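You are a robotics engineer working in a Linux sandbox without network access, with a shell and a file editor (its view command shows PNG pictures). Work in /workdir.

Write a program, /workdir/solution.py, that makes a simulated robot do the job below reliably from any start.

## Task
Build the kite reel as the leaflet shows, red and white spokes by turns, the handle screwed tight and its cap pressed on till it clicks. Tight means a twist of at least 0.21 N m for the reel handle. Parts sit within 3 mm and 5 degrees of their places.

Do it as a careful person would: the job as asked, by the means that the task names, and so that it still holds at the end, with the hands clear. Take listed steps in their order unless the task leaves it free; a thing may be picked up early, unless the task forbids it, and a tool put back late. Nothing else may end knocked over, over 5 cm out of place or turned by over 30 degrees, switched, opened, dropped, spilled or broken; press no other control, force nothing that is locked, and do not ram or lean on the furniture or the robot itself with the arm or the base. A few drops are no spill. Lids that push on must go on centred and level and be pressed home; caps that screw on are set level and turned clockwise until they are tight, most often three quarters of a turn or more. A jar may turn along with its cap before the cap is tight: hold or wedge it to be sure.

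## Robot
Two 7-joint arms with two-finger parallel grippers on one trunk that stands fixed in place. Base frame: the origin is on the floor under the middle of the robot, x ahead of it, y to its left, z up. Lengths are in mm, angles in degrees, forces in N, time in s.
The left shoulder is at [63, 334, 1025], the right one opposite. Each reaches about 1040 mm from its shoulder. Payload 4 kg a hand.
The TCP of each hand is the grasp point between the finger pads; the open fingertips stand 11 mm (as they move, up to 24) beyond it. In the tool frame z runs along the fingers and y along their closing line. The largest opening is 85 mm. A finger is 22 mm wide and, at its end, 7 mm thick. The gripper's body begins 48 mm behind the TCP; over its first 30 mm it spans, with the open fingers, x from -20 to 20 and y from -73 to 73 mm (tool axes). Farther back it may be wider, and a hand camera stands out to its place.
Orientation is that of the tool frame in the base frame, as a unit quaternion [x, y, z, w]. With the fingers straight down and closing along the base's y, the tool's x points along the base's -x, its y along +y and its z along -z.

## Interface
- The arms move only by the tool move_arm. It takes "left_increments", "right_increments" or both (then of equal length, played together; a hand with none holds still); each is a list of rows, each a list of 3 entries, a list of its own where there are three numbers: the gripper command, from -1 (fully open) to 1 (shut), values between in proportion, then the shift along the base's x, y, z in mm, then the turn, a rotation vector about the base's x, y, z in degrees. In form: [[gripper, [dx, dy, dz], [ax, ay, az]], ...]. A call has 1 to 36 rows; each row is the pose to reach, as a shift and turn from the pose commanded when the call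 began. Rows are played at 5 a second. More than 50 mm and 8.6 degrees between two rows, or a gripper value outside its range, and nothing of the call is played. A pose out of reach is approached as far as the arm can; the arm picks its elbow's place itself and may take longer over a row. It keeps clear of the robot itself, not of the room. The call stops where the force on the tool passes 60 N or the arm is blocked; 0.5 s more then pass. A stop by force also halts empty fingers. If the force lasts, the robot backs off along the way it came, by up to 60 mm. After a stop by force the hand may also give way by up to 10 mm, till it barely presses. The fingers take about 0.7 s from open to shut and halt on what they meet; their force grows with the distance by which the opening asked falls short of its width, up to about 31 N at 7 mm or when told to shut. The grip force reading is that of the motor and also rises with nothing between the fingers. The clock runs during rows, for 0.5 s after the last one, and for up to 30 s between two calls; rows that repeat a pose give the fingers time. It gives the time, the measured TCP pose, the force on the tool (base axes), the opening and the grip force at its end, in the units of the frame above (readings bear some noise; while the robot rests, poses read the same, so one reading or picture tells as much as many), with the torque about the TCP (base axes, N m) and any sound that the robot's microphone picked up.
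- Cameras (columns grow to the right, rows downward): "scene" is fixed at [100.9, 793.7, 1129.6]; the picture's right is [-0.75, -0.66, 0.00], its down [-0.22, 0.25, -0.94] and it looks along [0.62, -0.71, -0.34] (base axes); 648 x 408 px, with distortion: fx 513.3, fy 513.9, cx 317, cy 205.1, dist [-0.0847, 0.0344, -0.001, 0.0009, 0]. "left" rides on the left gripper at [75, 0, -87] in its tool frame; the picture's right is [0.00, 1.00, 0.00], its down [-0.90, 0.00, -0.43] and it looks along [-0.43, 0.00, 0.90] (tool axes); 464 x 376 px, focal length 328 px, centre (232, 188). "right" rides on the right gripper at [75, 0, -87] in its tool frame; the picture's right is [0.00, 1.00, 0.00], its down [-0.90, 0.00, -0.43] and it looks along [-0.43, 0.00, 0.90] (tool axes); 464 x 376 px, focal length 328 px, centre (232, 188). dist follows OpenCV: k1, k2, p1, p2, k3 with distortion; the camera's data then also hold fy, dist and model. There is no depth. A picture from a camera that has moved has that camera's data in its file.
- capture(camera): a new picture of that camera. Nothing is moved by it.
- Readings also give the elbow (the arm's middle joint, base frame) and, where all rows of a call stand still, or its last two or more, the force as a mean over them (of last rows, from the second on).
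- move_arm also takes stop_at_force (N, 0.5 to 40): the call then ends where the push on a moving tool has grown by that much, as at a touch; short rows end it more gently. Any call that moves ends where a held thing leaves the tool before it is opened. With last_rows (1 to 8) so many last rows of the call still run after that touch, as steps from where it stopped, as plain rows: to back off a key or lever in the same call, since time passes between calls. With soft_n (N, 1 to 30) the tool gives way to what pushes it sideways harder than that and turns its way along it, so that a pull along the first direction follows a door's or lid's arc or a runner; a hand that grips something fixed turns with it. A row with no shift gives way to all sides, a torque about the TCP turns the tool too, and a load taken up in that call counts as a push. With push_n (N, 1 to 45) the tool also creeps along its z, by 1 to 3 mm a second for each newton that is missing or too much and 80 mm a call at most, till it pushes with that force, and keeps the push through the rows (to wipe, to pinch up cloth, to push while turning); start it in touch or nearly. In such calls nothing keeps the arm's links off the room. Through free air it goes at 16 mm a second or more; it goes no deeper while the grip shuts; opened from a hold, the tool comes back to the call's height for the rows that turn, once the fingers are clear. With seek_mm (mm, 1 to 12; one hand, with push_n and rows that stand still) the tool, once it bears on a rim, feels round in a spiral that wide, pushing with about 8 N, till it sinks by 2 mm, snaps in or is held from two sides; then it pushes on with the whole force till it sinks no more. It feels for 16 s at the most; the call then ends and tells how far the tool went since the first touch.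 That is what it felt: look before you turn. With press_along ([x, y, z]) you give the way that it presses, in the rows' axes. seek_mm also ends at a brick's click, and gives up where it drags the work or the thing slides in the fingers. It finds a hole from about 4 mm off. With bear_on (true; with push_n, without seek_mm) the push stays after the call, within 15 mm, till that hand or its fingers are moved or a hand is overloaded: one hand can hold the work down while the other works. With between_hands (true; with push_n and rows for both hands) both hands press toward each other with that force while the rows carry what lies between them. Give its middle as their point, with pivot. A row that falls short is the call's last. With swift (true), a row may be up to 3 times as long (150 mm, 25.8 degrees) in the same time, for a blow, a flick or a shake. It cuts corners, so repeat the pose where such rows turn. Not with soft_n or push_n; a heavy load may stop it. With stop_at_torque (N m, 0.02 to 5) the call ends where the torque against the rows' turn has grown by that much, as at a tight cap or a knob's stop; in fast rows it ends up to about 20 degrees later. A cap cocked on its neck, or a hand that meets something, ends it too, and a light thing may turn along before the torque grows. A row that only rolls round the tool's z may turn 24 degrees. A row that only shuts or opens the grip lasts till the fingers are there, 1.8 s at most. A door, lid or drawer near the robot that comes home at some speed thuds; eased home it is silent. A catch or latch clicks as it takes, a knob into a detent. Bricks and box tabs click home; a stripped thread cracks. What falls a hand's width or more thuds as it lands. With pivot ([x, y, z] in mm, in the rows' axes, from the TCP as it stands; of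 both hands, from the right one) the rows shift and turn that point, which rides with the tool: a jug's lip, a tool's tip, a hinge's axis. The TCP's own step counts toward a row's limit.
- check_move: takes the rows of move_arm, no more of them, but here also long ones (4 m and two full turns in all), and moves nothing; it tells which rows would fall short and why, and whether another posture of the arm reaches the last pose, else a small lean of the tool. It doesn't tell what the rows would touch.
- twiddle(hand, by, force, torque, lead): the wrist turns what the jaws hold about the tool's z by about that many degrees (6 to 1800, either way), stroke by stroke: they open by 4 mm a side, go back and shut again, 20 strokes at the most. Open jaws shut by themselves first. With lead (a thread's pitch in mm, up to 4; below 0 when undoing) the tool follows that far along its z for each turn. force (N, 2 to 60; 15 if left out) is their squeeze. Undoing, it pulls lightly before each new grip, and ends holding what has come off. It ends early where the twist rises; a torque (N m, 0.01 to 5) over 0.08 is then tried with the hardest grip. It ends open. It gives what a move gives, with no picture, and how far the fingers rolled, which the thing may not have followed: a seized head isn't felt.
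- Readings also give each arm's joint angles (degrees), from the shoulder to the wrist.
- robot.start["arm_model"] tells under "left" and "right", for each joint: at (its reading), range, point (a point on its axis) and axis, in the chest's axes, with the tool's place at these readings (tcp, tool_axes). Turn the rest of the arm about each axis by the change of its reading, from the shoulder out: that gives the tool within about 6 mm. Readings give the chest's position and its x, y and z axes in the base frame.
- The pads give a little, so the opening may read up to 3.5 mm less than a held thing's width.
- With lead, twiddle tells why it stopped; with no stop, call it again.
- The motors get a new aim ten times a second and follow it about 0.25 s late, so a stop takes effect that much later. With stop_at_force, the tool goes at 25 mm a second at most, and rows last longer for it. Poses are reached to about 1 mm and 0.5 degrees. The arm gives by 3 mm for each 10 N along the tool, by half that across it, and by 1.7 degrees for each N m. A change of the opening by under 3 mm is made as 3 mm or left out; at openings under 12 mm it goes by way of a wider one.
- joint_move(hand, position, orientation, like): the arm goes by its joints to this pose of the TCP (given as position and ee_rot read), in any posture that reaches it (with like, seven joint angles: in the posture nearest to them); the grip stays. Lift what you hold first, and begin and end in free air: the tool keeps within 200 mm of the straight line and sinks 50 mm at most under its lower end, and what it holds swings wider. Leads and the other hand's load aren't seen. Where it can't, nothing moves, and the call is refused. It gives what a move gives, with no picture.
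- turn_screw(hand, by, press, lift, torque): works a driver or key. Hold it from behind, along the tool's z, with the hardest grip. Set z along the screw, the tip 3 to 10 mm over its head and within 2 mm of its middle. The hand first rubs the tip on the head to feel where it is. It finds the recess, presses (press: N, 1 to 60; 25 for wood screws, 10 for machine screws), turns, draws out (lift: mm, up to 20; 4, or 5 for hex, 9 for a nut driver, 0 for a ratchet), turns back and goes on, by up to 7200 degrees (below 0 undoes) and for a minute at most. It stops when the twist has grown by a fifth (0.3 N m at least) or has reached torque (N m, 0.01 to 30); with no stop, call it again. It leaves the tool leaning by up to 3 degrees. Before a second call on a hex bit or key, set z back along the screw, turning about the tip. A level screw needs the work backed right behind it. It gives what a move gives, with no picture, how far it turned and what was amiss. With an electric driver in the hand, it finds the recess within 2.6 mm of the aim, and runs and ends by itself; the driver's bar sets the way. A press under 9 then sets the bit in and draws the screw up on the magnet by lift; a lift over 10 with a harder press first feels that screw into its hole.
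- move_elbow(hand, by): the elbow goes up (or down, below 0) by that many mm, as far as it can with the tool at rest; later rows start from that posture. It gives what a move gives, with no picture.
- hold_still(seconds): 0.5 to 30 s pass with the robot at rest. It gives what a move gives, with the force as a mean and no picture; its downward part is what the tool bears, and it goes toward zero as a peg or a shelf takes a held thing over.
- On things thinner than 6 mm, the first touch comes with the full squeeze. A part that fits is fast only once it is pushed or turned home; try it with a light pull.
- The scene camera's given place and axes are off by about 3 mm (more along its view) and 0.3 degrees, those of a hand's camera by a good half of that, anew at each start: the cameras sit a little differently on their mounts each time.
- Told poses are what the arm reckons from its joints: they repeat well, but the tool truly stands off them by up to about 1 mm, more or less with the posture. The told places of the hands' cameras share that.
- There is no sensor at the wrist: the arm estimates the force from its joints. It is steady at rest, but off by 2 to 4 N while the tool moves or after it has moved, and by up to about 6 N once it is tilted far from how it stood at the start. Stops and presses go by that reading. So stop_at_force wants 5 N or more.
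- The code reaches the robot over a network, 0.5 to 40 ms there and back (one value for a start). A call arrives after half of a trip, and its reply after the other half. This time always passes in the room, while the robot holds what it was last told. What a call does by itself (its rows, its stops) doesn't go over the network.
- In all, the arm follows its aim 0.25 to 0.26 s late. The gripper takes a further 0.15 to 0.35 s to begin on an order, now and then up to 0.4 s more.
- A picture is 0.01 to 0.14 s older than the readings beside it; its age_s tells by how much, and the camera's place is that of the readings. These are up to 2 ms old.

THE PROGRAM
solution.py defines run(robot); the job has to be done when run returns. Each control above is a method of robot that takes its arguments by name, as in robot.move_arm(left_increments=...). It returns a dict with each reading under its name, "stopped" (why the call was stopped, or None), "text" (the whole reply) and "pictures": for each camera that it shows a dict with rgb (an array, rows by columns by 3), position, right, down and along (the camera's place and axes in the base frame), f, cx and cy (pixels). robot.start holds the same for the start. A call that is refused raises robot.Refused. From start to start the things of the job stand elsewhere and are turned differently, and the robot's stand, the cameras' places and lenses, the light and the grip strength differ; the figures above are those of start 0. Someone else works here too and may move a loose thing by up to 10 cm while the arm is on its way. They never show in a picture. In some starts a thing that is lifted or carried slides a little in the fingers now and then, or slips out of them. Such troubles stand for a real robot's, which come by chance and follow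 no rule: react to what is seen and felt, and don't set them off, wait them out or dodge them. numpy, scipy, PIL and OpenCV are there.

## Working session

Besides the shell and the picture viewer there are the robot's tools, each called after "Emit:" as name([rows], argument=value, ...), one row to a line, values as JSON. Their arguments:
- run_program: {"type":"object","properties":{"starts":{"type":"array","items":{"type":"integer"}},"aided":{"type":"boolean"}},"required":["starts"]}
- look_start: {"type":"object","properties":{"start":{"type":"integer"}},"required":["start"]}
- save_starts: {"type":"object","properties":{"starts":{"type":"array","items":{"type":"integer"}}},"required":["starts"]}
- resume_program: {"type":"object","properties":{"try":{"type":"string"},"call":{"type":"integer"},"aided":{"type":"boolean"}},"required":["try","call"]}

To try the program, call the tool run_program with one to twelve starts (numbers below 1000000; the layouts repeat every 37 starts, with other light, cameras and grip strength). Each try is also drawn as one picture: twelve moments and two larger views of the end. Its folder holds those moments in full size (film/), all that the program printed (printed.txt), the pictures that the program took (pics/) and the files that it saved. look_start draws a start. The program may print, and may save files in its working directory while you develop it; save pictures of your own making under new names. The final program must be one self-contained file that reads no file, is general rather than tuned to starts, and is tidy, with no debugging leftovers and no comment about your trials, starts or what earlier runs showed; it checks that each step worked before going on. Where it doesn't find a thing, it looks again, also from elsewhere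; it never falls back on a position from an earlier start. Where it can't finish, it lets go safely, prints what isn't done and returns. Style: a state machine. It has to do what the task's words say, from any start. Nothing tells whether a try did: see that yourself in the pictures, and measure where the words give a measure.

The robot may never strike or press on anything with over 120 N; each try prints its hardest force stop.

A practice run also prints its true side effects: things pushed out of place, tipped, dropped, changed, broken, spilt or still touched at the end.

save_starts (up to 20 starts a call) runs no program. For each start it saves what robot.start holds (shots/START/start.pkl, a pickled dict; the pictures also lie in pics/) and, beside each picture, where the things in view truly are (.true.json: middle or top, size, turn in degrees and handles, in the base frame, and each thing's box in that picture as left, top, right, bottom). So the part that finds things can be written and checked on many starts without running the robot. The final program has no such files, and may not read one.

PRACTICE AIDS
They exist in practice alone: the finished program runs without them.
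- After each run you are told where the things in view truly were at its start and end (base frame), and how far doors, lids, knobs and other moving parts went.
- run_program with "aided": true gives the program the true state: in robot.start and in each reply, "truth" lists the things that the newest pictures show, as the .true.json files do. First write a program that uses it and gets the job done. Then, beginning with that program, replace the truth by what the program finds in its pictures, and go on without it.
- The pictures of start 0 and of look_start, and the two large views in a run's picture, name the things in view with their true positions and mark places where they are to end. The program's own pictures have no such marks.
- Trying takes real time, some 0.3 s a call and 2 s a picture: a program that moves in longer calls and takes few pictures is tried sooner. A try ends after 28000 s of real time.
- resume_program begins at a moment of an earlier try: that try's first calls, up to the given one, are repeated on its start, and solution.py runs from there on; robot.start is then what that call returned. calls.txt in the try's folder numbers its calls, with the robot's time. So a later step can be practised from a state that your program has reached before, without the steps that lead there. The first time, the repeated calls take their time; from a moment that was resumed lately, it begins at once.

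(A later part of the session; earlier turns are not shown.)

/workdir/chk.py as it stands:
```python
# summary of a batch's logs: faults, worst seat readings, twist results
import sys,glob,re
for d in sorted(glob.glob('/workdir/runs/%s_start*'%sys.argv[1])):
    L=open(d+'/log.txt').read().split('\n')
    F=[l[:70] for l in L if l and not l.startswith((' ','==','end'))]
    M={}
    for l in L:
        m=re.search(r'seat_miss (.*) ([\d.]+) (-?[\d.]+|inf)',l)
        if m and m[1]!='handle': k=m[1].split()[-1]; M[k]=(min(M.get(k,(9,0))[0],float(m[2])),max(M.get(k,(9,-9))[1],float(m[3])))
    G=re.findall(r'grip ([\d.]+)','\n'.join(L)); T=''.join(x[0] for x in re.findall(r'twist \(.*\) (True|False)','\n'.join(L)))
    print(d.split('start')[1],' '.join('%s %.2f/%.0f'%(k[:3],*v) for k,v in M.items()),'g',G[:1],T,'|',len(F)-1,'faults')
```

```bash
cd /workdir && wc -l src/*.py && python3 chk.py 039 && cat src/p5.py
```

```text
   314 src/p1.py
   287 src/p2.py
   299 src/p3.py
   396 src/p4.py
   806 src/p5.py
  2102 total
222 hub 0.91/2 spo 0.46/0 dis 0.91/0 bea 0.71/1 col 0.59/2 cap 0.93/-0 g ['31.3'] TTTT | 2 faults
223 hub 0.85/2 spo 0.54/1 dis 0.92/-0 bea 0.83/2 col 0.45/1 cap 0.86/-1 g ['31.4'] FFTTTT | 0 faults
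224 hub 0.94/3 spo 0.03/inf g []  | 4 faults
225 hub 0.90/2 spo 0.63/1 dis 0.95/-0 bea 0.86/2 col 0.69/-1 cap 0.89/-1 g ['43.2'] TTTT | 1 faults
226 hub 0.88/1 spo 0.60/0 dis 0.93/-0 bea 0.94/1 col 0.67/-1 cap 0.89/-0 g ['42.7'] TTTT | 3 faults
227 hub 0.84/2 spo 0.01/inf g []  | 4 faults
228 hub 0.90/2 spo 0.62/1 dis 0.95/-0 bea 0.88/2 col 0.61/-1 cap 0.92/0 g ['35.4'] TTTT | 0 faults
229 hub 0.91/3 spo 0.53/1 dis 0.93/0 bea 0.81/1 col 0.62/2 cap 0.90/0 g ['41.3'] TTTT | 2 faults
230 hub 0.84/3 spo 0.58/1 dis 0.92/0 bea 0.90/2 col 0.63/2 cap 0.88/0 g ['32.6'] TTTT | 0 faults
231 hub 0.89/3 spo 0.69/1 dis 0.95/0 bea 0.94/1 col 0.70/3 cap 0.92/0 g ['40.3'] TTTT | 0 faults
232 hub 0.91/2 spo 0.04/inf g []  | 9 faults
233 hub 0.88/2 spo 0.68/1 dis 0.94/0 bea 0.87/1 col 0.50/3 cap 0.90/0 g ['27.2'] TFTTT | 1 faults


# ---------------------------------------------------------------- the job

AXLE_TIP = 137.0
SEATS = {HUB: 15.0, DISC: 80.0, BEARING: 103.0, COLLAR: 112.0, HANDLE: 124.0, CAP: 214.0}
SPOKE_ENTRY, THREAD_LENGTH, CAP_BEAD = 10.0, 6.0, 1.5
TIGHT, FIRM = 0.21, 0.48
SLIDING = (HUB, BEARING, COLLAR)
ANY_SPIN = np.arange(0, 360, 15)
HOLE_SPINS = np.arange(0, 360, 60)
UPRIGHT_TILTS = (0, 12, -12, 25, -25)
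RAISING_TILTS = (-62, -50, -40, 50, 62)
SIDE_TILTS = (90, -90, 110, -110, 70, -70)


def spoke_seat(hole):
    return Pose(SPOKE_CIRCLE * heading(60 * hole) + UP * (BASE.holes[1] - SPOKE_ENTRY))


class Job:
    """The state machine. A state does its step, checks it and names the next state."""

    TRIES = 12

    def __init__(self, robot):
        self.robot = robot
        self.bench = Bench()
        self.planner = Planner(self.bench)
        self.left, self.right = Arm(robot, 'left'), Arm(robot, 'right')
        self.reel_lost = False
        self.state = 'survey'
        self.steps = {
            'survey': self.survey,
            'disc with axle': self.bring_base,
            'hub': self.fit_hub,
            **{f'red spoke {n + 1}': functools.partial(self.fit_spoke, RED_SPOKE, 2 * n)
               for n in range(3)},
            **{f'white spoke {n + 1}': functools.partial(self.fit_spoke, WHITE_SPOKE, 2 * n + 1)
               for n in range(3)},
            'all spokes checked': self.check_spokes,
            'drilled disc': self.fit_disc,
            'ball bearing': lambda: self.fit_on_axle(BEARING, drop=2.0),
            'brass collar': lambda: self.fit_on_axle(COLLAR),
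            'handle set on': self.set_handle_on,
            'handle run down': self.run_handle_down,
            'handle tight': self.tighten_handle,
            'cap set on': self.set_cap_on,
            'cap pressed home': self.press_cap}

    def run(self):
        states = list(self.steps)
        tries, faulted = dict.fromkeys(states, 0), False
        while self.state != 'done' and tries[self.state] < self.TRIES:
            tries[self.state] += 1
            try:
                if faulted:
                    self.recover()
                following = self.steps[self.state]()
                self.state = following or (states + ['done'])[states.index(self.state) + 1]
                faulted = False
            except Exception as fault:
                print(f'{self.state}: {fault}')
                tries[self.state] += getattr(fault, 'gravity', 1) - 1
                faulted = True
        if self.state == 'done':
            print('the kite reel is built')
        else:
            print('not done:', ', '.join(states[states.index(self.state):]))
        self.finish()

    def recover(self):
        """After a fault: an empty hand opens and rises clear of whatever is near it."""
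        for arm in (self.right, self.left):
            height = arm.pose.p[2] - self.bench.board_top
            if arm.load is None and height < 270:
                if arm.command > 0 and arm.gap > 3:
                    arm.open_to(arm.gap + 14)
                rise = max(135 - height, 20)
                arm.rise(rise if arm.strain(arm.pose.moved(UP * rise)) < np.inf else 20)
        if self.reel_lost:
            self.find_reel()

    def finish(self):
        """Puts down whatever is still held and takes the hands clear."""
        for arm in (self.left, self.right):
            for step in (self.set_aside, self.set_down_here, self.park):
                try:
                    step(arm)
                except Exception as fault:
                    print(f'clearing the {arm.side} hand: {fault}')

    # ---- moving about

    def other(self, arm):
        return self.right if arm is self.left else self.left

    def parking(self, arm):
        return Pose(arm.shoulder + [380, np.sign(arm.shoulder[1]) * 170, 10], tool_axes(0))

    def park(self, arm):
        if self.bench.board is not None and flat_distance(arm.pose.p, self.parking(arm).p) > 20:
            self.travel(arm, self.parking(arm), alone=False)

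    def travel(self, arm, goal, alone=True):
        """Takes the hand over everything to the goal, or as low above it as is clear."""
        if alone and abs(goal.p[1] - self.other(arm).pose.p[1]) < 400:
            self.park(self.other(arm))
        poses = self.planner.way(arm, goal)
        doubtful = np.linalg.norm(turn_of(goal.R @ arm.pose.R.T)) > 60 or abs(arm.joints[4]) > 80
        flipped = arm.joints[5] < 0 and flat_distance(goal.p, arm.pose.p) > 30
        if not flipped and (not doubtful or arm.reaches(poses)):
            arm.play(poses)
            return
        arm.go(self.airy(arm, arm.pose, arm.pose.R), 20.0)
        above = self.airy(arm, goal, goal.R)
        try:
            arm.swing_to(above)
        except self.robot.Refused:
            stages = arm.route(above, 25.0)
            for stage in stages[::-5][::-1]:
                arm.swing_to(stage)
        arm.play(self.planner.way(arm, goal))

    def airy(self, arm, pose, R):
        """A pose in reach, high above the parts, over or short of the given one."""
        high = Pose([*pose.p[:2], self.bench.board_top + 290], R)
        inward = -heading(arm.azimuth(pose.p))
        options = [high.moved(inward * back) for back in (0, 40, 80, 120)]
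        return next((option for option in options if arm.strain(option) < np.inf), options[-1])

    def view_of(self, arm, point, yaw, tilt, distance):
        """The hand's pose from which its camera has the point a little above the middle."""
        axes = tool_axes(yaw, tilt)
        return Pose(point - axes @ (CAMERA + [-0.33 * distance, 0, distance]), axes)

    def look_from_two_sides(self, point, arm=None):
        arms = [arm] if arm else sorted((self.left, self.right),
                                        key=lambda arm: flat_distance(arm.shoulder, point))
        for arm in arms:
            facing = arm.azimuth(point)
            for tilt in (20, 35):
                poses = [self.view_of(arm, point, facing, tilt, 250).turned(
                    turn(heading(facing) * swing), point) for swing in (-22, 22)]
                if arm.strain(*poses) < np.inf and arm.load is None:
                    self.travel(arm, poses[0])
                    arm.open_to(arm.OPEN)
                    views = [arm.look()]
                    self.travel(arm, poses[1])
                    return views + [arm.look()]
        return []

    def look_over_table(self, dx=0, dy=0, tilt=25):
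        views = []
        for arm, ys in ((self.right, (-420, -230, -40)), (self.left, (160, 360, 560))):
            poses = [Pose([565 + dx, y + dy, self.bench.board_top + 276], tool_axes(0, tilt))
                     for y in ys]
            poses = [pose for pose in poses if arm.strain(pose) < np.inf]
            if arm.load is not None or not poses:
                continue
            if self.bench.board is None:
                arm.swing_to(poses[0])
            else:
                self.park(self.other(arm))
                self.travel(arm, poses[0])
            arm.open_to(arm.OPEN)
            for pose in poses:
                arm.go(pose)
                views.append(arm.look())
            arm.go(self.parking(arm))
        return views

    # ---- finding things

    def survey(self):
        bench, views = self.bench, []
        bench.board = None
        for arm in (self.left, self.right):
            arm.swing_to(self.parking(arm))
        for shift in ((0, 0), (90, 95)):
            views += self.look_over_table(*shift)
            bench.find_discs(views)
            for shape in SPOKES:
                bench.find([thing for thing in bench.things if thing.shape is shape], views)
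            if len(bench.known()) >= 8:
                break
        bench.place_board()
        for thing in bench.known():
            bench.settle(thing)
        for shape in (BEARING, CAP, HANDLE, HUB, COLLAR):
            things = [bench.one(shape)]
            bench.find(things, views) or bench.find(things, views, 'fallen')
        for disc in (bench.base, bench.disc):
            if disc.pose is None:
                self.locate(disc)
        for arm in (self.right, self.left):
            self.calibrate(arm, min(bench.base, bench.disc,
                                    key=lambda disc: flat_distance(disc.middle, arm.shoulder)))
        for view in views:
            view.camera = view.told * getattr(self, view.side).mount_error
        for thing in bench.known(bench.base, bench.disc):
            thing.pose = fit_pose(thing.views, thing, bench.known(thing), [4, 4, 1, 0.3, 0.3, 1], 5)
        bench.place_board()
        for thing in bench.known():
            bench.settle(thing)

    def calibrate(self, arm, disc):
        """Finds how the camera sits on the hand, from views of a disc with the wrist rolled."""
        facing = arm.azimuth(disc.middle)
        options = [tool_axes(facing, tilt) for tilt in (0, 10, 20, 30)]
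        options = [Pose(disc.pose.p - 225 * axes[:, 2], axes) for axes in options]
        above = min(options, key=lambda pose: arm.strain(pose) + 0.1 * angle_between(pose.axis, -UP))
        self.travel(arm, above * Pose([0, 0, 0], turn([0, 0, -100])))
        views = [arm.look()]
        for _ in range(2):
            arm.roll(100)
            arm.stay()
            views.append(arm.look())
        others = self.bench.known(disc)

        def place(x, view):
            return nudge(x[6:], disc.pose.p), view.told * Pose(x[:3], turn(x[3:6]))

        spread = [3, 3, 3, 0.3, 0.3, 0.2, 5, 5, 0.1, 0.1, 0.1, 2]
        x = fit_edges(views, [disc], others, place, spread, 9.0)
        mount_error = Pose(x[:3], turn(x[3:6]))
        model = Thing(disc.shape, nudge(x[6:], disc.pose.p) * disc.pose)
        for view in views:
            view.camera = view.told * mount_error
        if min(judge([view], model, others) for view in views) < self.bench.SURE:
            disc.lose()
            raise Fault(f'the {disc.shape.name} was not where it had been seen')
        arm.mount_error, disc.pose = mount_error, model.pose

    def spot(self, thing, views):
        """Looks for a lost thing in the views; tells whether it was found."""
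        for kind in ('usual', 'fallen', 'leaning'):
            if thing.shape.holes:
                self.bench.find_discs(views, kind)
            else:
                self.bench.find([thing], views, kind)
            if thing.pose is not None:
                return True
        return False

    def study(self, thing):
        """Measures height and slope of a thing that does not simply stand on the board. Tells
        whether it is there."""
        bench = self.bench
        inside = bench.beyond_board(thing.middle) < -min(thing.shape.size + 5, 40)
        if inside and thing.lean < 5 and abs(thing.pose.p[2] - bench.board_top) < 3:
            return True
        views = self.look_from_two_sides(thing.middle)
        if not views:
            return True
        score, pose = bench.refine(thing, thing.pose, views, views[0])
        if score < bench.SURE:
            thing.refute()
            return self.spot(thing, views)
        thing.pose, thing.views = pose, views
        bench.settle(thing)
        return True

    def locate(self, thing):
        """Makes sure where a loose thing is: looks where it was last seen, then all over the table."""
        if thing.pose is not None and self.study(thing):
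            return
        looks = [functools.partial(self.look_over_table, *where)
                 for where in ((0, 0, 25), (90, 95, 25), (110, -60, 45))]
        if thing.last_seen is not None:
            near = np.array([*thing.last_seen[:2], self.bench.board_top + 20])
            looks.insert(0, functools.partial(self.look_from_two_sides, near))
        if not any(self.spot(thing, look()) and self.study(thing) for look in looks):
            thing.false_finds.clear()
            raise NotFound(f'the {thing.shape.name} was not found', gravity=5)

    def watch_reel(self, view):
        """Updates the reel's place from the view; it is a fault if that has changed much."""
        if not self.bench.follow_reel(view):
            self.reel_lost = not self.bench.search_reel(view, 130)
            raise Fault('the reel is not to be seen' if self.reel_lost else 'the reel has been moved')

    def find_reel(self):
        """Looks for the reel from both sides of where it was, then all over the table."""
        near = self.bench.base.middle
        for look in (lambda: self.look_from_two_sides(near), self.look_over_table):
            if any(self.bench.search_reel(view, 250) for view in look()):
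                self.reel_lost = False
                return
        raise Fault('the reel was not found')

    def look_at_reel(self, arm, above=0.0):
        """Looks at the reel from over its top, or as near to that as the arm reaches."""
        bench = self.bench
        top = max(thing.skin[:, 2].max() for thing in [bench.base, *bench.fitted()])
        over = np.array([*bench.base.pose.p[:2], max(top, bench.board_top + above) + 50])
        facing = arm.azimuth(over)
        poses = [Pose(over - back * heading(facing), tool_axes(facing, tilt))
                 for back, tilt in ((25, 8), (40, 16), (70, 28), (120, 45), (170, 58))]
        self.travel(arm, next((pose for pose in poses if arm.strain(pose) < 5), poses[-1]))
        return arm.look()

    # ---- taking and putting

    def pick(self, arm, thing, grasp):
        """Takes the thing, which is looked at again from near by and between the fingers."""
        bench, shape, grip, away = self.bench, thing.shape, grasp.grip, grasp.away
        thing.pose, tool = grasp.pose, grasp.pose * grip
        if arm.gap < grasp.gap - 2 or arm.gap > grasp.gap + 3:
            arm.open_to(grasp.gap)
        starts = [tool.moved(away * distance) for distance in range(30, 130, 10)]
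< truncated lines 331-508 >
...l.moved(UP * (height - drop)))
            self.review()
            tool = self.seated_hand(seat)
            if flat_distance(tool.p, arm.pose.p) < 8:
                break
        else:
            raise Fault(f'the {arm.load.shape.name} could not be lined up')
        if arm.pose.p[2] > tool.p[2] + height + 25:
            arm.go(Pose([*tool.p[:2], arm.pose.p[2]], tool.R))
            if arm.feel_to(tool.moved(UP * (height + 4))):
                raise Fault(f'the {arm.load.shape.name} met something above its place')
            self.review()
            tool = self.seated_hand(seat)
        if arm.pose.p[2] > tool.p[2] + height + 3:
            arm.go(tool.moved(UP * (height + 1)), 5.0)
        arm.aim(tool.moved(UP * height))
        return tool

    def seated_hand(self, seat):
        """The hand's pose that seats its load, with no more spin than that takes."""
        arm, goal = self.left, self.bench.base.pose * seat
        return goal * Pose([0, 0, 0], turn([0, 0, arm.spin_at(goal)])) * arm.hold.inverse()

    def insert(self, seat, entry, spins, drop=0.0, slack=2.0):
        """Lowers the load, which enters at this height above its seat, until it is home, or is
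        to drop the rest of the way. A load that stays up is lined up anew, then felt in; at
        the last try it is enough that it has entered."""
        arm = self.left
        for attempt in range(3):
            tool = self.line_up(seat, entry + 4, spins, drop)
            stages = [(max(entry - 5, drop), 1.5), (drop + 3, 5.0), (drop - 2.0 * (drop < 5), 1.5)]
            for height, step in stages:
                goal = tool.moved(UP * height)
                if arm.pose.p[2] > goal.p[2] + 1 and arm.feel_to(goal, force=9.0, step=step):
                    break
            if attempt > 0 and arm.pose.p[2] - tool.p[2] > entry - 3:
                arm.stay(3, push_n=12.0, seek_mm=4.0, press_along=[0, 0, -1])
                if drop + slack < arm.pose.p[2] - tool.p[2] < entry - 3:
                    arm.feel_to(Pose([*arm.pose.p[:2], tool.p[2] + drop - 1], arm.pose.R), 12.0)
            left_over = arm.pose.p[2] - tool.p[2]
            if left_over < drop + slack or arm.heard_click or attempt == 2 and left_over < entry - 4:
                return
            print(f'the {arm.load.shape.name} stays {left_over:.1f} mm too high')
            arm.go(Pose([*arm.pose.p[:2], tool.p[2] + entry + 14], arm.pose.R), 8.0)
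            self.review()
            if arm.load.shape is DISC:
                self.watch_reel(self.look_at_reel(self.right))
        thing = arm.load
        self.set_aside(arm)
        thing.lose()
        raise Fault(f'the {thing.shape.name} does not go home', gravity=2)

    def seat_miss(self, thing, seat, view, heights=(0.0,), sure=Bench.LIKELY):
        """How far above its seat the view shows the thing; infinite if it is not there."""
        others, seated = self.bench.known(thing), self.bench.base.pose * seat
        models = [Thing(thing.shape, seated.moved(UP * height)) for height in heights]
        model = max(models, key=lambda model: judge([view], model, others))
        model.pose = fit_pose([view], model, others, [0.4, 0.4, 3, 0.3, 0.3, 1], 6.0)
        return model.pose.p[2] - seated.p[2] if judge([view], model, others) > sure else np.inf

    def sits(self, thing, seat, entry):
        """Whether the thing, which no hand holds, is in its place. One that hangs above its
        place is noted there, to be taken again. Parts that slide down the axle by their own
        weight get a wide margin, as their height shows poorly from above."""
        bench, lowest = self.bench, -THREAD_LENGTH * (thing.shape is HANDLE)
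        margin = 11.0 if thing.shape in SLIDING else 3.5
        for above, heights in ((0, [0.0]), (230, np.arange(lowest, entry + 3, 3.0))):
            thing.seat = seat
            bench.set_reel(bench.base.pose)
            view = self.look_at_reel(self.left, above)
            if not bench.follow_reel(view):
                thing.lose()
                self.watch_reel(view)
            miss = self.seat_miss(thing, seat, view, heights)
            if lowest - margin < miss < margin:
                thing.seat = seat
                bench.set_reel(bench.base.pose)
                return True
        thing.pose, thing.seat = (bench.base.pose * seat).moved(UP * min(miss, entry)), None
        if miss == np.inf:
            thing.lose()
        return False

    def fell_home(self, thing, seat, entry):
        """Whether a lost thing has fallen into its place."""
        if thing.pose is not None or thing.last_seen is None:
            return False
        return (flat_distance(thing.last_seen, (self.bench.base.pose * seat).p) < 12
                and self.sits(thing, seat, entry))

    def fit(self, thing, seat, entry, tilts, spins, drop=0.0, slack=2.0):
        """Takes the thing to its seat on the reel, and makes sure that it sits there."""
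        if self.fell_home(thing, seat, entry):
            return
        goal = (self.bench.base.pose * seat).moved(UP * drop)
        try:
            self.fetch(thing, goal, tilts, spins, entry + 15 - drop)
        except NotFound:
            if self.sits(thing, seat, entry):
                return
            raise
        self.insert(seat, entry, spins, drop, slack)
        self.let_go(self.left)
        if not self.sits(thing, seat, entry):
            raise Fault(f'the {thing.shape.name} does not sit in its place')

    # ---- the steps

    def base_too_far(self):
        return flat_distance(self.bench.base.pose.p, self.left.shoulder) > 648

    def bring_base(self):
        """Brings the disc with the axle well into the left hand's reach, if it is not there."""
        base, arm = self.bench.base, self.left
        if arm.load is not base:
            self.set_aside(arm)
            if base.pose is None:
                self.locate(base)
            if not self.base_too_far():
                return None
            plan = self.planner.plan(arm, base, UPRIGHT_TILTS, self.free_goals(base, base.pose.R),
                                     ANY_SPIN, 20)
            if plan is None:
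                raise Fault('no way to bring the disc with the axle into reach')
            self.pick(arm, base, plan[0])
        self.put_down(arm, self.free_goals(base, base.pose.R)[0][1], [0])
        self.watch_reel(self.look_at_reel(arm))
        return 'disc with axle'

    def fit_hub(self):
        return 'disc with axle' if self.base_too_far() else self.fit_on_axle(HUB, 9.0, 8.0)

    def fit_on_axle(self, shape, drop=0.0, slack=2.0):
        height, tilts = SEATS[shape], UPRIGHT_TILTS + RAISING_TILTS * (shape in (BEARING, COLLAR))
        self.fit(self.bench.one(shape), Pose(UP * height), AXLE_TIP - height, tilts,
                 HOLE_SPINS if shape.holes else ANY_SPIN, drop, slack)

    def spoke_in(self, hole):
        return next((thing for thing in self.bench.fitted()
                     if flat_distance(thing.seat.p, spoke_seat(hole).p) < 1), None)

    def fit_spoke(self, shape, hole):
        if self.spoke_in(hole) is None:
            loose = [thing for thing in self.bench.things if thing.shape is shape and thing.seat is None]
            thing = min(loose, key=lambda thing: -1 if thing is self.left.load or thing.pose is None
                        else flat_distance(thing.middle, self.bench.base.middle))
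            self.fit(thing, spoke_seat(hole), SPOKE_ENTRY, UPRIGHT_TILTS, ANY_SPIN, slack=5.0)

    def check_spokes(self):
        """Makes sure that no spoke has been knocked out, before the drilled disc covers them."""
        view = self.look_at_reel(self.left)
        self.watch_reel(view)
        for hole in range(6):
            thing, seat = self.spoke_in(hole), spoke_seat(hole)
            if thing is None or (self.seat_miss(thing, seat, view) > 3
                                 and not self.sits(thing, seat, SPOKE_ENTRY)):
                return 'red spoke 1'
        return None

    def fit_disc(self):
        """A disc that has fallen or has not gone home may have knocked spokes out. It is put
        aside, and they are checked again."""
        disc = self.bench.disc
        if disc.last_seen is None:
            return self.fit_on_axle(DISC)
        self.set_aside(self.left)
        self.set_aside(self.right)
        self.fell_home(disc, Pose(UP * SEATS[DISC]), AXLE_TIP - SEATS[DISC])
        disc.seat = None
        self.locate(disc)
        if flat_distance(disc.middle, self.bench.base.middle) < 160 and not self.relay(disc):
            disc.lose()
            raise Fault('no way to take the drilled disc off the reel', gravity=2)
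        disc.last_seen = None
        return 'all spokes checked'

    def set_handle_on(self):
        height = SEATS[HANDLE] + THREAD_LENGTH
        self.fit(self.bench.one(HANDLE), Pose(UP * height), AXLE_TIP - height, (0, 12), ANY_SPIN)

    def take_handle(self, roll):
        """Puts the open left hand round the handle, its wrist rolled to this angle."""
        arm, handle = self.left, self.bench.one(HANDLE)

        def around():
            held_at = handle.pose.out(UP * (HANDLE.grip_height + HANDLE.grip_depth))
            return Pose(held_at, turn_onto(arm.pose.axis, -UP) @ arm.pose.R)

        if np.linalg.norm(arm.pose.p - around().p) > 8:
            arm.open_to(HANDLE.width + 24)
            self.travel(arm, Pose(around().p, tool_axes(arm.azimuth(handle.middle))))
            self.watch_reel(arm.look())
            arm.go(Pose([*around().p[:2], arm.pose.p[2]], around().R))
            if arm.feel_to(around()):
                raise Fault('the fingers met the handle')
        arm.roll(roll - arm.joints[6])
        arm.aim(around(), 0.7)

    def grip_handle(self):
        self.left.shut()
        if abs(self.left.gap - HANDLE.width) > 3:
            self.bench.one(HANDLE).lose()
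            raise Fault('the fingers did not close on the handle')

    def handle_height(self):
        """Opens the left hand and looks at the reel and the handle. Gives how far the handle
        has still to go down, and how far the reel has turned."""
        bench, handle = self.bench, self.bench.one(HANDLE)
        self.left.open_to(HANDLE.width + 12)
        view, before = self.left.look(), bench.base.pose
        self.watch_reel(view)
        miss = self.seat_miss(handle, Pose(UP * SEATS[HANDLE]), view, np.arange(THREAD_LENGTH + 1), 0.15)
        if miss == np.inf:
            raise Fault('the handle is not to be seen on the axle')
        handle.seat = Pose(UP * (SEATS[HANDLE] + np.clip(miss, 0, THREAD_LENGTH)))
        bench.set_reel(bench.base.pose)
        return miss, turn_of(bench.base.pose.R @ before.R.T)[2]

    def run_handle_down(self):
        """Turns the handle clockwise, stroke by stroke, until it is down or the reel turns along."""
        if self.bench.one(HANDLE).seat is None:
            return 'handle set on'
        for _ in range(9):
            self.take_handle(-135)
            self.grip_handle()
            self.left.roll(270, sink=1.2)
            to_go, turned = self.handle_height()
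            if to_go < (2.0 if abs(turned) > 12 else 0.3):
                return None
        raise Fault('the handle does not go down')

    def holding_pose(self):
        """Where the shut right hand, coming from the side, has a fingertip on the upper disc."""
        arm, disc = self.right, self.bench.disc
        top = disc.pose.out(UP * DISC.holes[1])
        poses = []
        for yaw in arm.azimuth(top) + np.arange(20, 91, 10):
            axes = tool_axes(yaw + 180, -50)
            poses.append(Pose(top - 70 * heading(yaw) - axes @ [11, 0, finger_length(0)], axes))
        return min(poses, key=lambda pose: arm.strain(pose, pose.moved(UP * 30 - 90 * pose.axis)))

    def hold_reel(self, touch):
        """Presses on the upper disc, so that the reel cannot turn."""
        arm = self.right
        arm.shut()
        self.travel(arm, touch.moved(UP * 15 - 90 * touch.axis), alone=False)
        arm.go(touch.moved(UP * 15), 15.0)
        if not arm.feel_to(touch.moved(UP * -8), force=7.0, step=2.0):
            raise Fault('the right hand found nothing to hold down')
        arm.stay(6, push_n=28.0, bear_on=True, press_along=[0, 0, -1])

    def release_reel(self):
        arm = self.right
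        if flat_distance(arm.pose.p, self.bench.base.pose.p) < 130:
            arm.rise(30)
            arm.go(arm.pose.moved(-90 * arm.pose.axis), 20.0)
        self.park(arm)

    def tighten_handle(self):
        """With the reel held down, twists the handle slowly to feel that it is tight, then
        on until it is firm or the pads slip on it."""
        arm = self.left
        self.release_reel()
        if self.bench.one(HANDLE).seat is None:
            return 'handle set on'
        facing_away = Pose(arm.pose.p, tool_axes(bearing_of(self.holding_pose().axis)))
        first_roll = np.clip(arm.posture(facing_away)[0][6] - 50, -135, 0)
        self.take_handle(first_roll)
        self.hold_reel(self.holding_pose())
        tight_strokes = 0
        for _ in range(10):
            self.grip_handle()
            tight = arm.twist(41, 6.0, TIGHT + 0.08)
            if not (tight and arm.twist(35, 6.0, FIRM)):
                arm.twist(65, 22.0, FIRM)
            to_go, turned = self.handle_height()
            tight_strokes += tight and to_go < 2 and abs(turned) < 4
            if tight_strokes == 2:
                self.release_reel()
                return None
            self.take_handle(first_roll)
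        raise Fault('the handle does not get tight')

    def set_cap_on(self):
        """Lets the cap down onto the bead of the handle's peg."""
        height = SEATS[CAP] + CAP_BEAD
        self.fit(self.bench.one(CAP), Pose(UP * height), SEATS[HANDLE] + HANDLE.height - height,
                 UPRIGHT_TILTS + RAISING_TILTS, ANY_SPIN, drop=3.0)

    def press_cap(self):
        """Presses on the cap with the shut fingers until it clicks, and looks that it is home."""
        arm, cap = self.left, self.bench.one(CAP)
        if cap.seat is None:
            return 'cap set on'
        top = cap.pose.out(UP * CAP.height)
        touch = Pose(top + UP * finger_length(0), tool_axes(arm.azimuth(top)))
        arm.shut()
        self.travel(arm, touch)
        arm.aim(touch.moved(UP * 10))
        arm.feel_to(touch.moved(UP * 3), force=7.0, step=2.0)
        for force in (22.0, 33.0):
            arm.stay(12, push_n=force)
            if arm.heard_click:
                break
        arm.rise(30)
        arm.open_to(CAP.width + 14)
        view = self.look_at_reel(arm)
        self.watch_reel(view)
        miss = self.seat_miss(cap, Pose(UP * SEATS[CAP]), view)
        if miss > 4:
            cap.lose()
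        if miss > (2.5 if arm.heard_click else 0.8):
            raise Fault('the cap has not clicked home')
        return None


def run(robot):
    Job(robot).run()
```

```bash
cd /workdir && cat src/p4.py
```

```text
# ---------------------------------------------------------------- the arms

class Arm:
    """One arm with its hand, its camera and what it holds."""

    UPPER_ARM, FOREARM, HAND = 421.0, 314.0, 310.0
    OPEN = 85.3

    def __init__(self, robot, side):
        self.robot, self.side = robot, side
        start = robot.start
        chest = Pose(start['chest position'], np.array(start['chest axes']).T)
        self.shoulder = chest.out(start['arm_model'][side]['point'][1])
        self.senses = np.where(np.arange(7) % 2, 1, 1 if side == 'left' else -1)
        self.mount_error = Pose([0, 0, 0])
        self.command = -1.0
        self.load = self.hold = None
        self.heard_click = False
        self.note(start)

    def note(self, reply):
        def reading(name):
            return np.array(reply[f'{self.side}_{name}'], float)

        self.pose = Pose(reading('position'), Rotation.from_quat(reading('ee_rot')).as_matrix())
        self.gap, self.joints = float(reading('finger_gap')), reading('joint angles') * self.senses
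        self.force, self.torque = reading('ft_force'), reading('wrist_torque')
        self.stopped = reply['stopped'] or ''
        self.heard_click |= bool(re.search('heard:.*(snap|click)', reply['text']))
        if self.load is not None:
            thing = self.load
            thing.pose = self.pose * self.hold
            if 'left the tool' in self.stopped or self.gap < thing.shape.width / 2:
                self.load = None
                thing.lose()
                raise Fault(f'the {thing.shape.name} slipped out of the {self.side} hand')

    def take(self, thing):
        self.load, self.hold = thing, self.pose.inverse() * thing.pose

    def spin_at(self, goal):
        """The spin about the goal's axis that is nearest to the load's own and suits its holes."""
        load = self.load.pose
        spin = bearing_of(goal.R.T @ turn_onto(load.axis, goal.axis) @ load.R[:, 0])
        return spin - wrap(spin, 60) if self.load.shape.holes else spin

    def azimuth(self, point):
        return bearing_of(point - self.shoulder)

    def posture(self, pose):
        """Joint angles for the pose with the elbow up, and the strain that it takes: 0 when
        it is easy, infinite when it is out of reach or needs a straight or flipped wrist."""
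        wrist = pose.p - self.HAND * pose.axis - self.shoulder
        span = np.linalg.norm(wrist)
        a, b, c = self.UPPER_ARM, self.FOREARM, np.clip(span, 200, 734)
        pitch = angle_between(UP, wrist) - np.degrees(np.arccos((a * a + c * c - b * b) / (2 * a * c)))
        elbow = 180 - np.degrees(np.arccos((a * a + b * b - c * c) / (2 * a * b)))
        forearm = turn([0, 0, bearing_of(wrist)]) @ turn([0, pitch + elbow, 0])
        hand = forearm.T @ pose.R @ turn([0, 0, 180])
        swivel, bend = bearing_of(hand[:, 2]), angle_between(hand[:, 2], UP)
        roll = bearing_of((turn([0, -bend, 0]) @ turn([0, 0, -swivel]) @ hand)[:, 0])
        joints = np.array([-bearing_of(wrist), pitch, 0, elbow, swivel, bend, roll])
        across = -np.sign(self.shoulder[1]) * pose.p[1]
        if not (255 < span < 727 and 10 < bend < 110 and abs(swivel) < 120 and abs(roll) < 158
                and across < 260):
            return joints, np.inf
        return joints, (0.15 * max(span - 680, 0) + 0.02 * abs(roll) + 0.1 * max(abs(roll) - 110, 0)
                        + 0.02 * abs(swivel) + 0.1 * max(abs(swivel) - 85, 0)
                        + 0.2 * max(30 - bend, 0))

    def strain(self, *poses):
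        return max(self.posture(pose)[1] for pose in poses)

    def route(self, goal, step):
        """Poses in a straight line to the goal; the wrist rolls the way that its range allows."""
        start = self.pose
        roll = turn_of(start.R.T @ turn_onto(goal.axis, start.axis) @ goal.R)[2]
        if angle_between(start.axis, goal.axis) > 45 or abs(roll) > 45:
            roll = self.posture(goal)[0][6] - self.joints[6]
        swing = turn_of(goal.R @ turn([0, 0, -roll]) @ start.R.T)

        def attitude(share):
            return turn(swing * share) @ start.R @ turn([0, 0, roll * share])

        pace = max(np.linalg.norm(turn_of(attitude(s + 0.01) @ attitude(s).T)) for s in (0, 0.5, 1))
        count = int(max(np.linalg.norm(goal.p - start.p) / step, pace * 100 / 7.5)) + 1
        return [Pose(start.p + (goal.p - start.p) * share, attitude(share))
                for share in np.arange(1, count + 1) / count]

    def rows(self, poses):
        return [[self.command, (pose.p - self.pose.p).tolist(),
                 turn_of(pose.R @ self.pose.R.T).tolist()] for pose in poses]

    def send(self, rows, **options):
        self.note(self.robot.move_arm(**{f'{self.side}_increments': rows}, **options))

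    def reaches(self, poses):
        rows = self.rows(poses[::-1][::len(poses) // 30 + 1][::-1])
        return 'short' not in self.robot.check_move(**{f'{self.side}_increments': rows})['text']

    def play(self, poses):
        """Goes through the poses, which are a row apart, in free air."""
        calls = np.array_split(np.arange(len(poses)), len(poses) // 22 + 1)
        for call in calls:
            rows = self.rows([poses[i] for i in call])
            self.send(rows + rows[-1:])
            self.check_arrival(poses[call[-1]])

    def check_arrival(self, goal):
        if (self.stopped or np.linalg.norm(self.pose.p - goal.p) > 8
                or np.linalg.norm(turn_of(self.pose.R @ goal.R.T)) > 5):
            raise Fault(f'the {self.side} arm did not get to {goal.p.round()} {self.stopped}')

    def go(self, goal, step=40.0):
        self.play(self.route(goal, step))

    def swing_to(self, goal):
        """Goes to the goal by the joints, into the posture with the elbow up."""
        self.note(self.robot.joint_move(
            hand=self.side, position=goal.p.tolist(),
            orientation=Rotation.from_matrix(goal.R).as_quat().tolist(),
            like=(self.posture(goal)[0] * self.senses).tolist()))
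        self.check_arrival(goal)

    def aim(self, goal, within=0.35):
        """Corrects what a move has missed sideways."""
        for _ in range(4):
            if (flat_distance(self.pose.p, goal.p) < within and abs(self.pose.p[2] - goal.p[2]) < 2
                    and np.linalg.norm(turn_of(self.pose.R @ goal.R.T)) < within):
                break
            self.go(goal, 10.0)

    def feel_to(self, goal, force=10.0, step=5.0):
        """Moves to the goal, but stops at a touch. Tells whether it touched."""
        poses = self.route(goal, step)
        for call in np.array_split(np.arange(len(poses)), len(poses) // 36 + 1):
            self.send(self.rows([poses[i] for i in call]), stop_at_force=force)
            if self.stopped:
                return True
        self.check_arrival(goal)
        return False

    def rise(self, height):
        """Goes straight up, also out of a touch."""
        steps = np.linspace(0, height, int(height / 15) + 2)[1:]
        self.send([[self.command, [0, 0, z], [0, 0, 0]] for z in [*steps.tolist(), height]])

    def stay(self, count=2, **options):
        self.send([[self.command, [0, 0, 0], [0, 0, 0]]] * count, **options)

    def open_to(self, gap):
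        self.load = None
        self.command = 1 - 2 * min(gap, self.OPEN) / self.OPEN
        self.stay()

    def shut(self):
        self.command = 1.0
        self.stay()

    def roll(self, angle, sink=0.0, step=22.0, **options):
        """Rolls the hand about its own axis; above 0 is clockwise when it points down."""
        count = int(abs(angle) / step) + 1
        self.send([[self.command, [0, 0, -sink * share], (self.pose.axis * angle * share).tolist()]
                   for share in np.arange(1, count + 1) / count], **options)

    def twist(self, angle, step, torque):
        """Rolls clockwise, but stops at this torque. Tells whether it met that."""
        self.roll(angle, step=step, stop_at_torque=torque)
        return 'torque' in self.stopped

    def look(self):
        picture = self.robot.capture(camera=self.side)['pictures'][self.side]
        return View(picture, self.side, self.pose, self.gap, self.mount_error)

    def fit_hold(self, view, tilt):
        """The load where the view shows it between the pads, turned by no more than about tilt."""
        def place(x, _):
            return view.tool * nudge(x, UP * 12) * view.tool.inverse(), view.camera

        model = Thing(self.load.shape, self.load.pose)
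        for spread, reach in (([3, 0.5, 3, 0.5, tilt, 1], 9.0), ([1, 0.3, 1, 0.3, 0.4 * tilt, 1], 3.0)):
            model.pose = place(fit_edges([view], [model], [], place, spread, reach), view)[0] * model.pose
        return model

    def measure_hold(self, view):
        """Updates how the load sits in the fingers, if it has slid or turned. A turn does not
        show on the cap's round top, and only faintly on a thing that is held from the side."""
        thing = self.load
        sideways = angle_between(self.hold.axis, -UP) > 35
        best = max(judge([view], thing, []), 0.14)
        for tilt in (0.2,) if thing.shape is CAP else (0.2, 5.0) if sideways else (5.0,):
            slid = self.fit_hold(view, tilt)
            shift = np.linalg.norm(view.project(slid.skin) - view.project(thing.skin), axis=1).mean()
            score = judge([view], slid, [])
            if shift > 2.0 and score > 1.1 * best:
                thing.pose = slid.pose
                self.take(thing)
            best = max(best, score)


# ---------------------------------------------------------------- planning

Grasp = collections.namedtuple('Grasp', 'cost pose grip gap away')


class Planner:
    """Chooses grips and ways that are in reach and clear of the parts."""

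    def __init__(self, bench):
        self.bench = bench

    def headroom(self, tool, gap):
        """How far the fingertips, and the rest of the hand, are above the ground."""
        low, high = hand_boxes(gap).transpose(1, 0, 2)[:, :, None]
        corners = np.where(list(itertools.product((0, 1), repeat=3)), high, low)
        corners = tool.out(np.concatenate([corners, corners * [1, -1, 1]], 1))
        above = (corners[..., 2] - self.bench.ground(corners)).min(1)
        return above[0], above[1:].min()

    def room(self, tool, gap, obstacles):
        """How far the hand is from the nearest obstacle."""
        local = tool.into(obstacles)
        near = (local[:, 2] < 50) & (np.abs(local[:, 1]) < 100) & (np.abs(local[:, 0] - 25) < 105)
        return box_distances(local[near], hand_boxes(gap)).min(initial=25.0)

    def grip_on(self, shape, pose, axes, spot, gap):
        """The hand's pose in the part's frame, as deep over the spot as the ground lets it go,
        and how far beyond the TCP that leaves the spot."""
        grip = Pose(spot - shape.grip_depth * axes[:, 2], axes)
        tips, body = np.min([self.headroom(pose * grip, width) for width in (shape.width, gap)], 0)
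        back = max(0.9 - tips, 4 - body, 0) / -(pose * grip).axis[2]
        if shape.holes:
            lowest = grip.out([[x, 0, finger_length(shape.width)] for x in (-11, 11)])[:, 2].min()
            back = max(back, (shape.holes[1] + 1 - lowest) / -axes[2, 2])
        return grip * Pose(-UP * back), shape.grip_depth + back

    def stances(self, thing, awkward):
        """(the thing's pose, yaw) for the sides from which the fingers may close on it."""
        shape = thing.shape
        for pose in [thing.pose] + [thing.pose * shape.flip] * shape.two_way:
            if abs(thing.lean - 90) < 45:
                rolls = (0, 12, -12, 22, -22, 32, -32) if awkward else (0,)
                yaws = bearing_of(pose.R.T @ -UP) + np.add.outer((0, 180), rolls).ravel()
            else:
                yaws = bearing_of(pose.R.T @ self.bench.board.R[:, 0]) + np.arange(0, 360, 15)
            for yaw in yaws:
                yield (pose, yaw) if shape.holes else (pose * Pose([0, 0, 0], turn(UP * yaw)), 0)

    def grasps(self, arm, thing, tilt, awkward):
        """The ways to take the thing with this tilt; awkward ones only serve to get it free."""
        shape, obstacles = thing.shape, self.bench.obstacles(thing)
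        height, deepest = shape.grip_height, finger_length(shape.width) - 0.8
        spots = [(height, shift) for shift in ((0, 4, -4, 8, -8) if awkward else (0, 4, -4))]
        if awkward and shape.size > 30 and abs(thing.lean - 90) < 45:
            spots = [(along, 0) for along in np.arange(height + 16, shape.height / 2 - 8, -8)]
        spares = (13, 7) if awkward else (24, 13)
        for (pose, yaw), spare in itertools.product(self.stances(thing, awkward), spares):
            axes, gap = tool_axes(yaw, tilt), shape.width + spare
            tool = pose * Pose(UP * height - shape.grip_depth * axes[:, 2], axes)
            if tool.axis[2] > -0.6 or arm.strain(tool) == np.inf:
                continue
            shunned = sum(np.linalg.norm(turn_of(tool.R @ R.T)) < 25 for R in thing.bad_grips)
            for (along, shift), back in itertools.product(spots, (0, 3, 6)):
                grip, depth = self.grip_on(shape, pose, axes, UP * along + shift * axes[:, 0], gap)
                tool = pose * grip * Pose(-UP * back)
                if depth + back > deepest or self.headroom(tool, gap)[0] < 0.8:
                    continue
                room = self.room(tool, gap, obstacles)
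                cost = (arm.strain(tool) - min(room, 14) - spare / 4 + 1.5 * (depth + back)
                        + 0.6 * abs(shift) + 0.5 * max(along - height, 0) + 12 * shunned)
                if room > (2 if awkward else 3) and cost < np.inf:
                    yield Grasp(cost, pose, pose.inverse() * tool, gap, UP)
                if room > 8 and depth + back < deepest - 1:
                    break

    def with_approach(self, arm, thing, grasp):
        """The grasp with the better way in and out: from above or along the fingers. Its cost
        grows where the load would scrape on something, or be hidden from the camera."""
        tool, obstacles = grasp.pose * grasp.grip, self.bench.obstacles(thing)
        outside = obstacles[np.linalg.norm(thing.pose.into(obstacles)[:, :2], axis=1) > 6.5]
        shown = unhidden(tool.out(CAMERA), thing.skin, self.bench.known(thing)).mean()
        options = []
        for away, extra in ((UP, 0.0), (-tool.axis, 5.0)):
            steps = [away * distance for distance in (12, 28, 45, 60, 75, 90)]
            hand = min(self.room(tool.moved(step), grasp.gap, obstacles) for step in steps)
            load = min(thing.distances(outside - step).min() for step in steps[1:])
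            extra += arm.strain(tool.moved(away * 70)) / 2 + 4 * max(3 - load, 0) + 12 * (1 - shown)
            options.append(grasp._replace(cost=grasp.cost + extra if hand > 2 else np.inf, away=away))
        return min(options, key=lambda option: option.cost)

    def best_grasps(self, arm, thing, tilt, awkward):
        best = []
        for grasp in sorted(self.grasps(arm, thing, tilt, awkward), key=lambda grasp: grasp.cost):
            if len(best) == 2 and grasp.cost > best[1].cost - 3:
                break
            grasp = self.with_approach(arm, thing, grasp)
            if grasp.cost < np.inf:
                best = sorted([*best, grasp], key=lambda grasp: grasp.cost)[:2]
        return best

    def placing(self, arm, thing, hold, goal, spins, lift):
        """(cost, pose of the hand) for the best of these spins with which a thing that is held
        this way is brought to the goal from above."""
        obstacles, gap = self.bench.obstacles(thing), thing.shape.width + 12
        best = (np.inf, None)
        for spin in spins:
            tool = goal * Pose([0, 0, 0], turn([0, 0, spin])) * hold.inverse()
            strain = arm.strain(tool, tool.moved(UP * lift))
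            if strain - 14 >= best[0]:
                continue
            tips, body = self.headroom(tool, gap)
            room = min(self.room(tool, gap, obstacles), body)
            if tips > -2 and room > -1 and strain - min(room, 14) < best[0]:
                best = (strain - min(room, 14), tool)
        return best

    def plan(self, arm, thing, tilts, goals, spins, lift, awkward=False):
        """The cheapest (grasp, goal) for taking the thing to one of the goals, which come with
        costs of their own; None if there is no way."""
        best = (np.inf, None)
        for tilt in tilts:
            grasps = self.best_grasps(arm, thing, tilt, awkward)
            for grasp, (extra, goal) in itertools.product(grasps, goals):
                cost = grasp.cost + extra + 0.3 * abs(tilt - tilts[0])
                if cost - 14 < best[0]:
                    cost += self.placing(arm, thing, grasp.grip.inverse(), goal, spins, lift)[0]
                    if cost < best[0]:
                        best = (cost, (grasp, goal))
        return best[1]

    def is_clear(self, arm, tool, obstacles):
        margin = 22.0 if arm.load is None else 6.0 if arm.load.shape is BASE else 12.0
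        if min(*self.headroom(tool, arm.gap), self.room(tool, arm.gap, obstacles)) < margin:
            return False
        if arm.load is None:
            return True
        load = Thing(arm.load.shape, tool * arm.hold)
        skin = load.skin
        return min(load.distances(obstacles).min(),
                   (skin[:, 2] - self.bench.ground(skin)).min()) > margin

    def track(self, arm, goal, bow):
        """Poses to the goal on a line that is set off sideways by bow. A load is kept low."""
        start, run = arm.pose.p, (goal.p - arm.pose.p) * [1, 1, 0]
        if arm.load is None or np.linalg.norm(run) < 60:
            return [arm.pose] + arm.route(goal, 20.0)
        side, slant = bow * unit(np.cross(UP, run)), unit(run) * min(0.2 * abs(bow), 20)
        corners = start + np.array([0 * run, side + slant, side + run - slant, run])
        lengths = np.cumsum([0, *np.linalg.norm(np.diff(corners, axis=0), axis=1)])
        poses = [arm.pose] + arm.route(goal, 20.0 * np.linalg.norm(goal.p - start) / lengths[-1])
        for i, length in enumerate(np.linspace(0, lengths[-1], len(poses))[1:-1], 1):
            x, y = (np.interp(length, lengths, corners[:, k]) for k in (0, 1))
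            poses[i] = Pose([x, y, min(start[2], goal.p[2])], poses[i].R)
        return poses

    def lift_over(self, arm, track, obstacles):
        """Poses, a row apart, that follow the track over everything: up, across and down."""
        heights = []
        for pose in track:
            lift = 0.0
            while lift < 300 and not self.is_clear(arm, pose.moved(UP * lift), obstacles):
                lift += 8.0
            heights.append(pose.p[2] + lift)
        padded = np.pad(heights, 1, 'edge')
        tops = np.max([padded[:-2], padded[1:-1], padded[2:]], 0)
        tops = np.minimum(np.maximum.accumulate(tops), np.maximum.accumulate(tops[::-1])[::-1])
        for i in range(1, len(tops)):
            tops[i] = max(tops[i], tops[i - 1] - 32)
            tops[-1 - i] = max(tops[-1 - i], tops[-i] - 32)
        across = [Pose([*pose.p[:2], top], pose.R) for pose, top in zip(track, tops)]
        up, down = tops[0] - arm.pose.p[2], heights[-1] - tops[-1]
        return ([arm.pose.moved(UP * z) for z in np.linspace(0, up, int(up / 20) + 2)[1:]] + across
                + [across[-1].moved(UP * z) for z in np.linspace(0, down, int(-down / 20) + 2)[1:]])

    def hazard(self, arm, poses):
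        """How badly the load could fall on this way: from high up, or near the board's edge."""
        middles = np.array([(pose * arm.hold).out(arm.load.shape.middle) for pose in poses])
        heights = middles[:, 2] - self.bench.board_top - arm.load.shape.height / 2
        return (10 + np.maximum(heights, 0) + np.maximum(self.bench.beyond_board(middles) + 70, 0)).sum()

    def way(self, arm, goal):
        """Poses, a row apart, that lead to the goal or to a clear place above it. A load goes
        round what is in its way rather than over it, where that is safer."""
        obstacles = self.bench.obstacles(arm.load)
        ways = [self.lift_over(arm, self.track(arm, goal, 0), obstacles)]
        if arm.load is None or flat_distance(arm.pose.p, goal.p) < 60:
            return ways[0]
        for bow in (45, -45, 105, -105):
            track = self.track(arm, goal, bow)
            if self.hazard(arm, track) < min(self.hazard(arm, way) for way in ways):
                poses = self.lift_over(arm, track, obstacles)
                if arm.strain(*poses) < arm.strain(*ways[0]) + 4:
                    ways.append(poses)
        return min(ways, key=lambda way: self.hazard(arm, way))
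```

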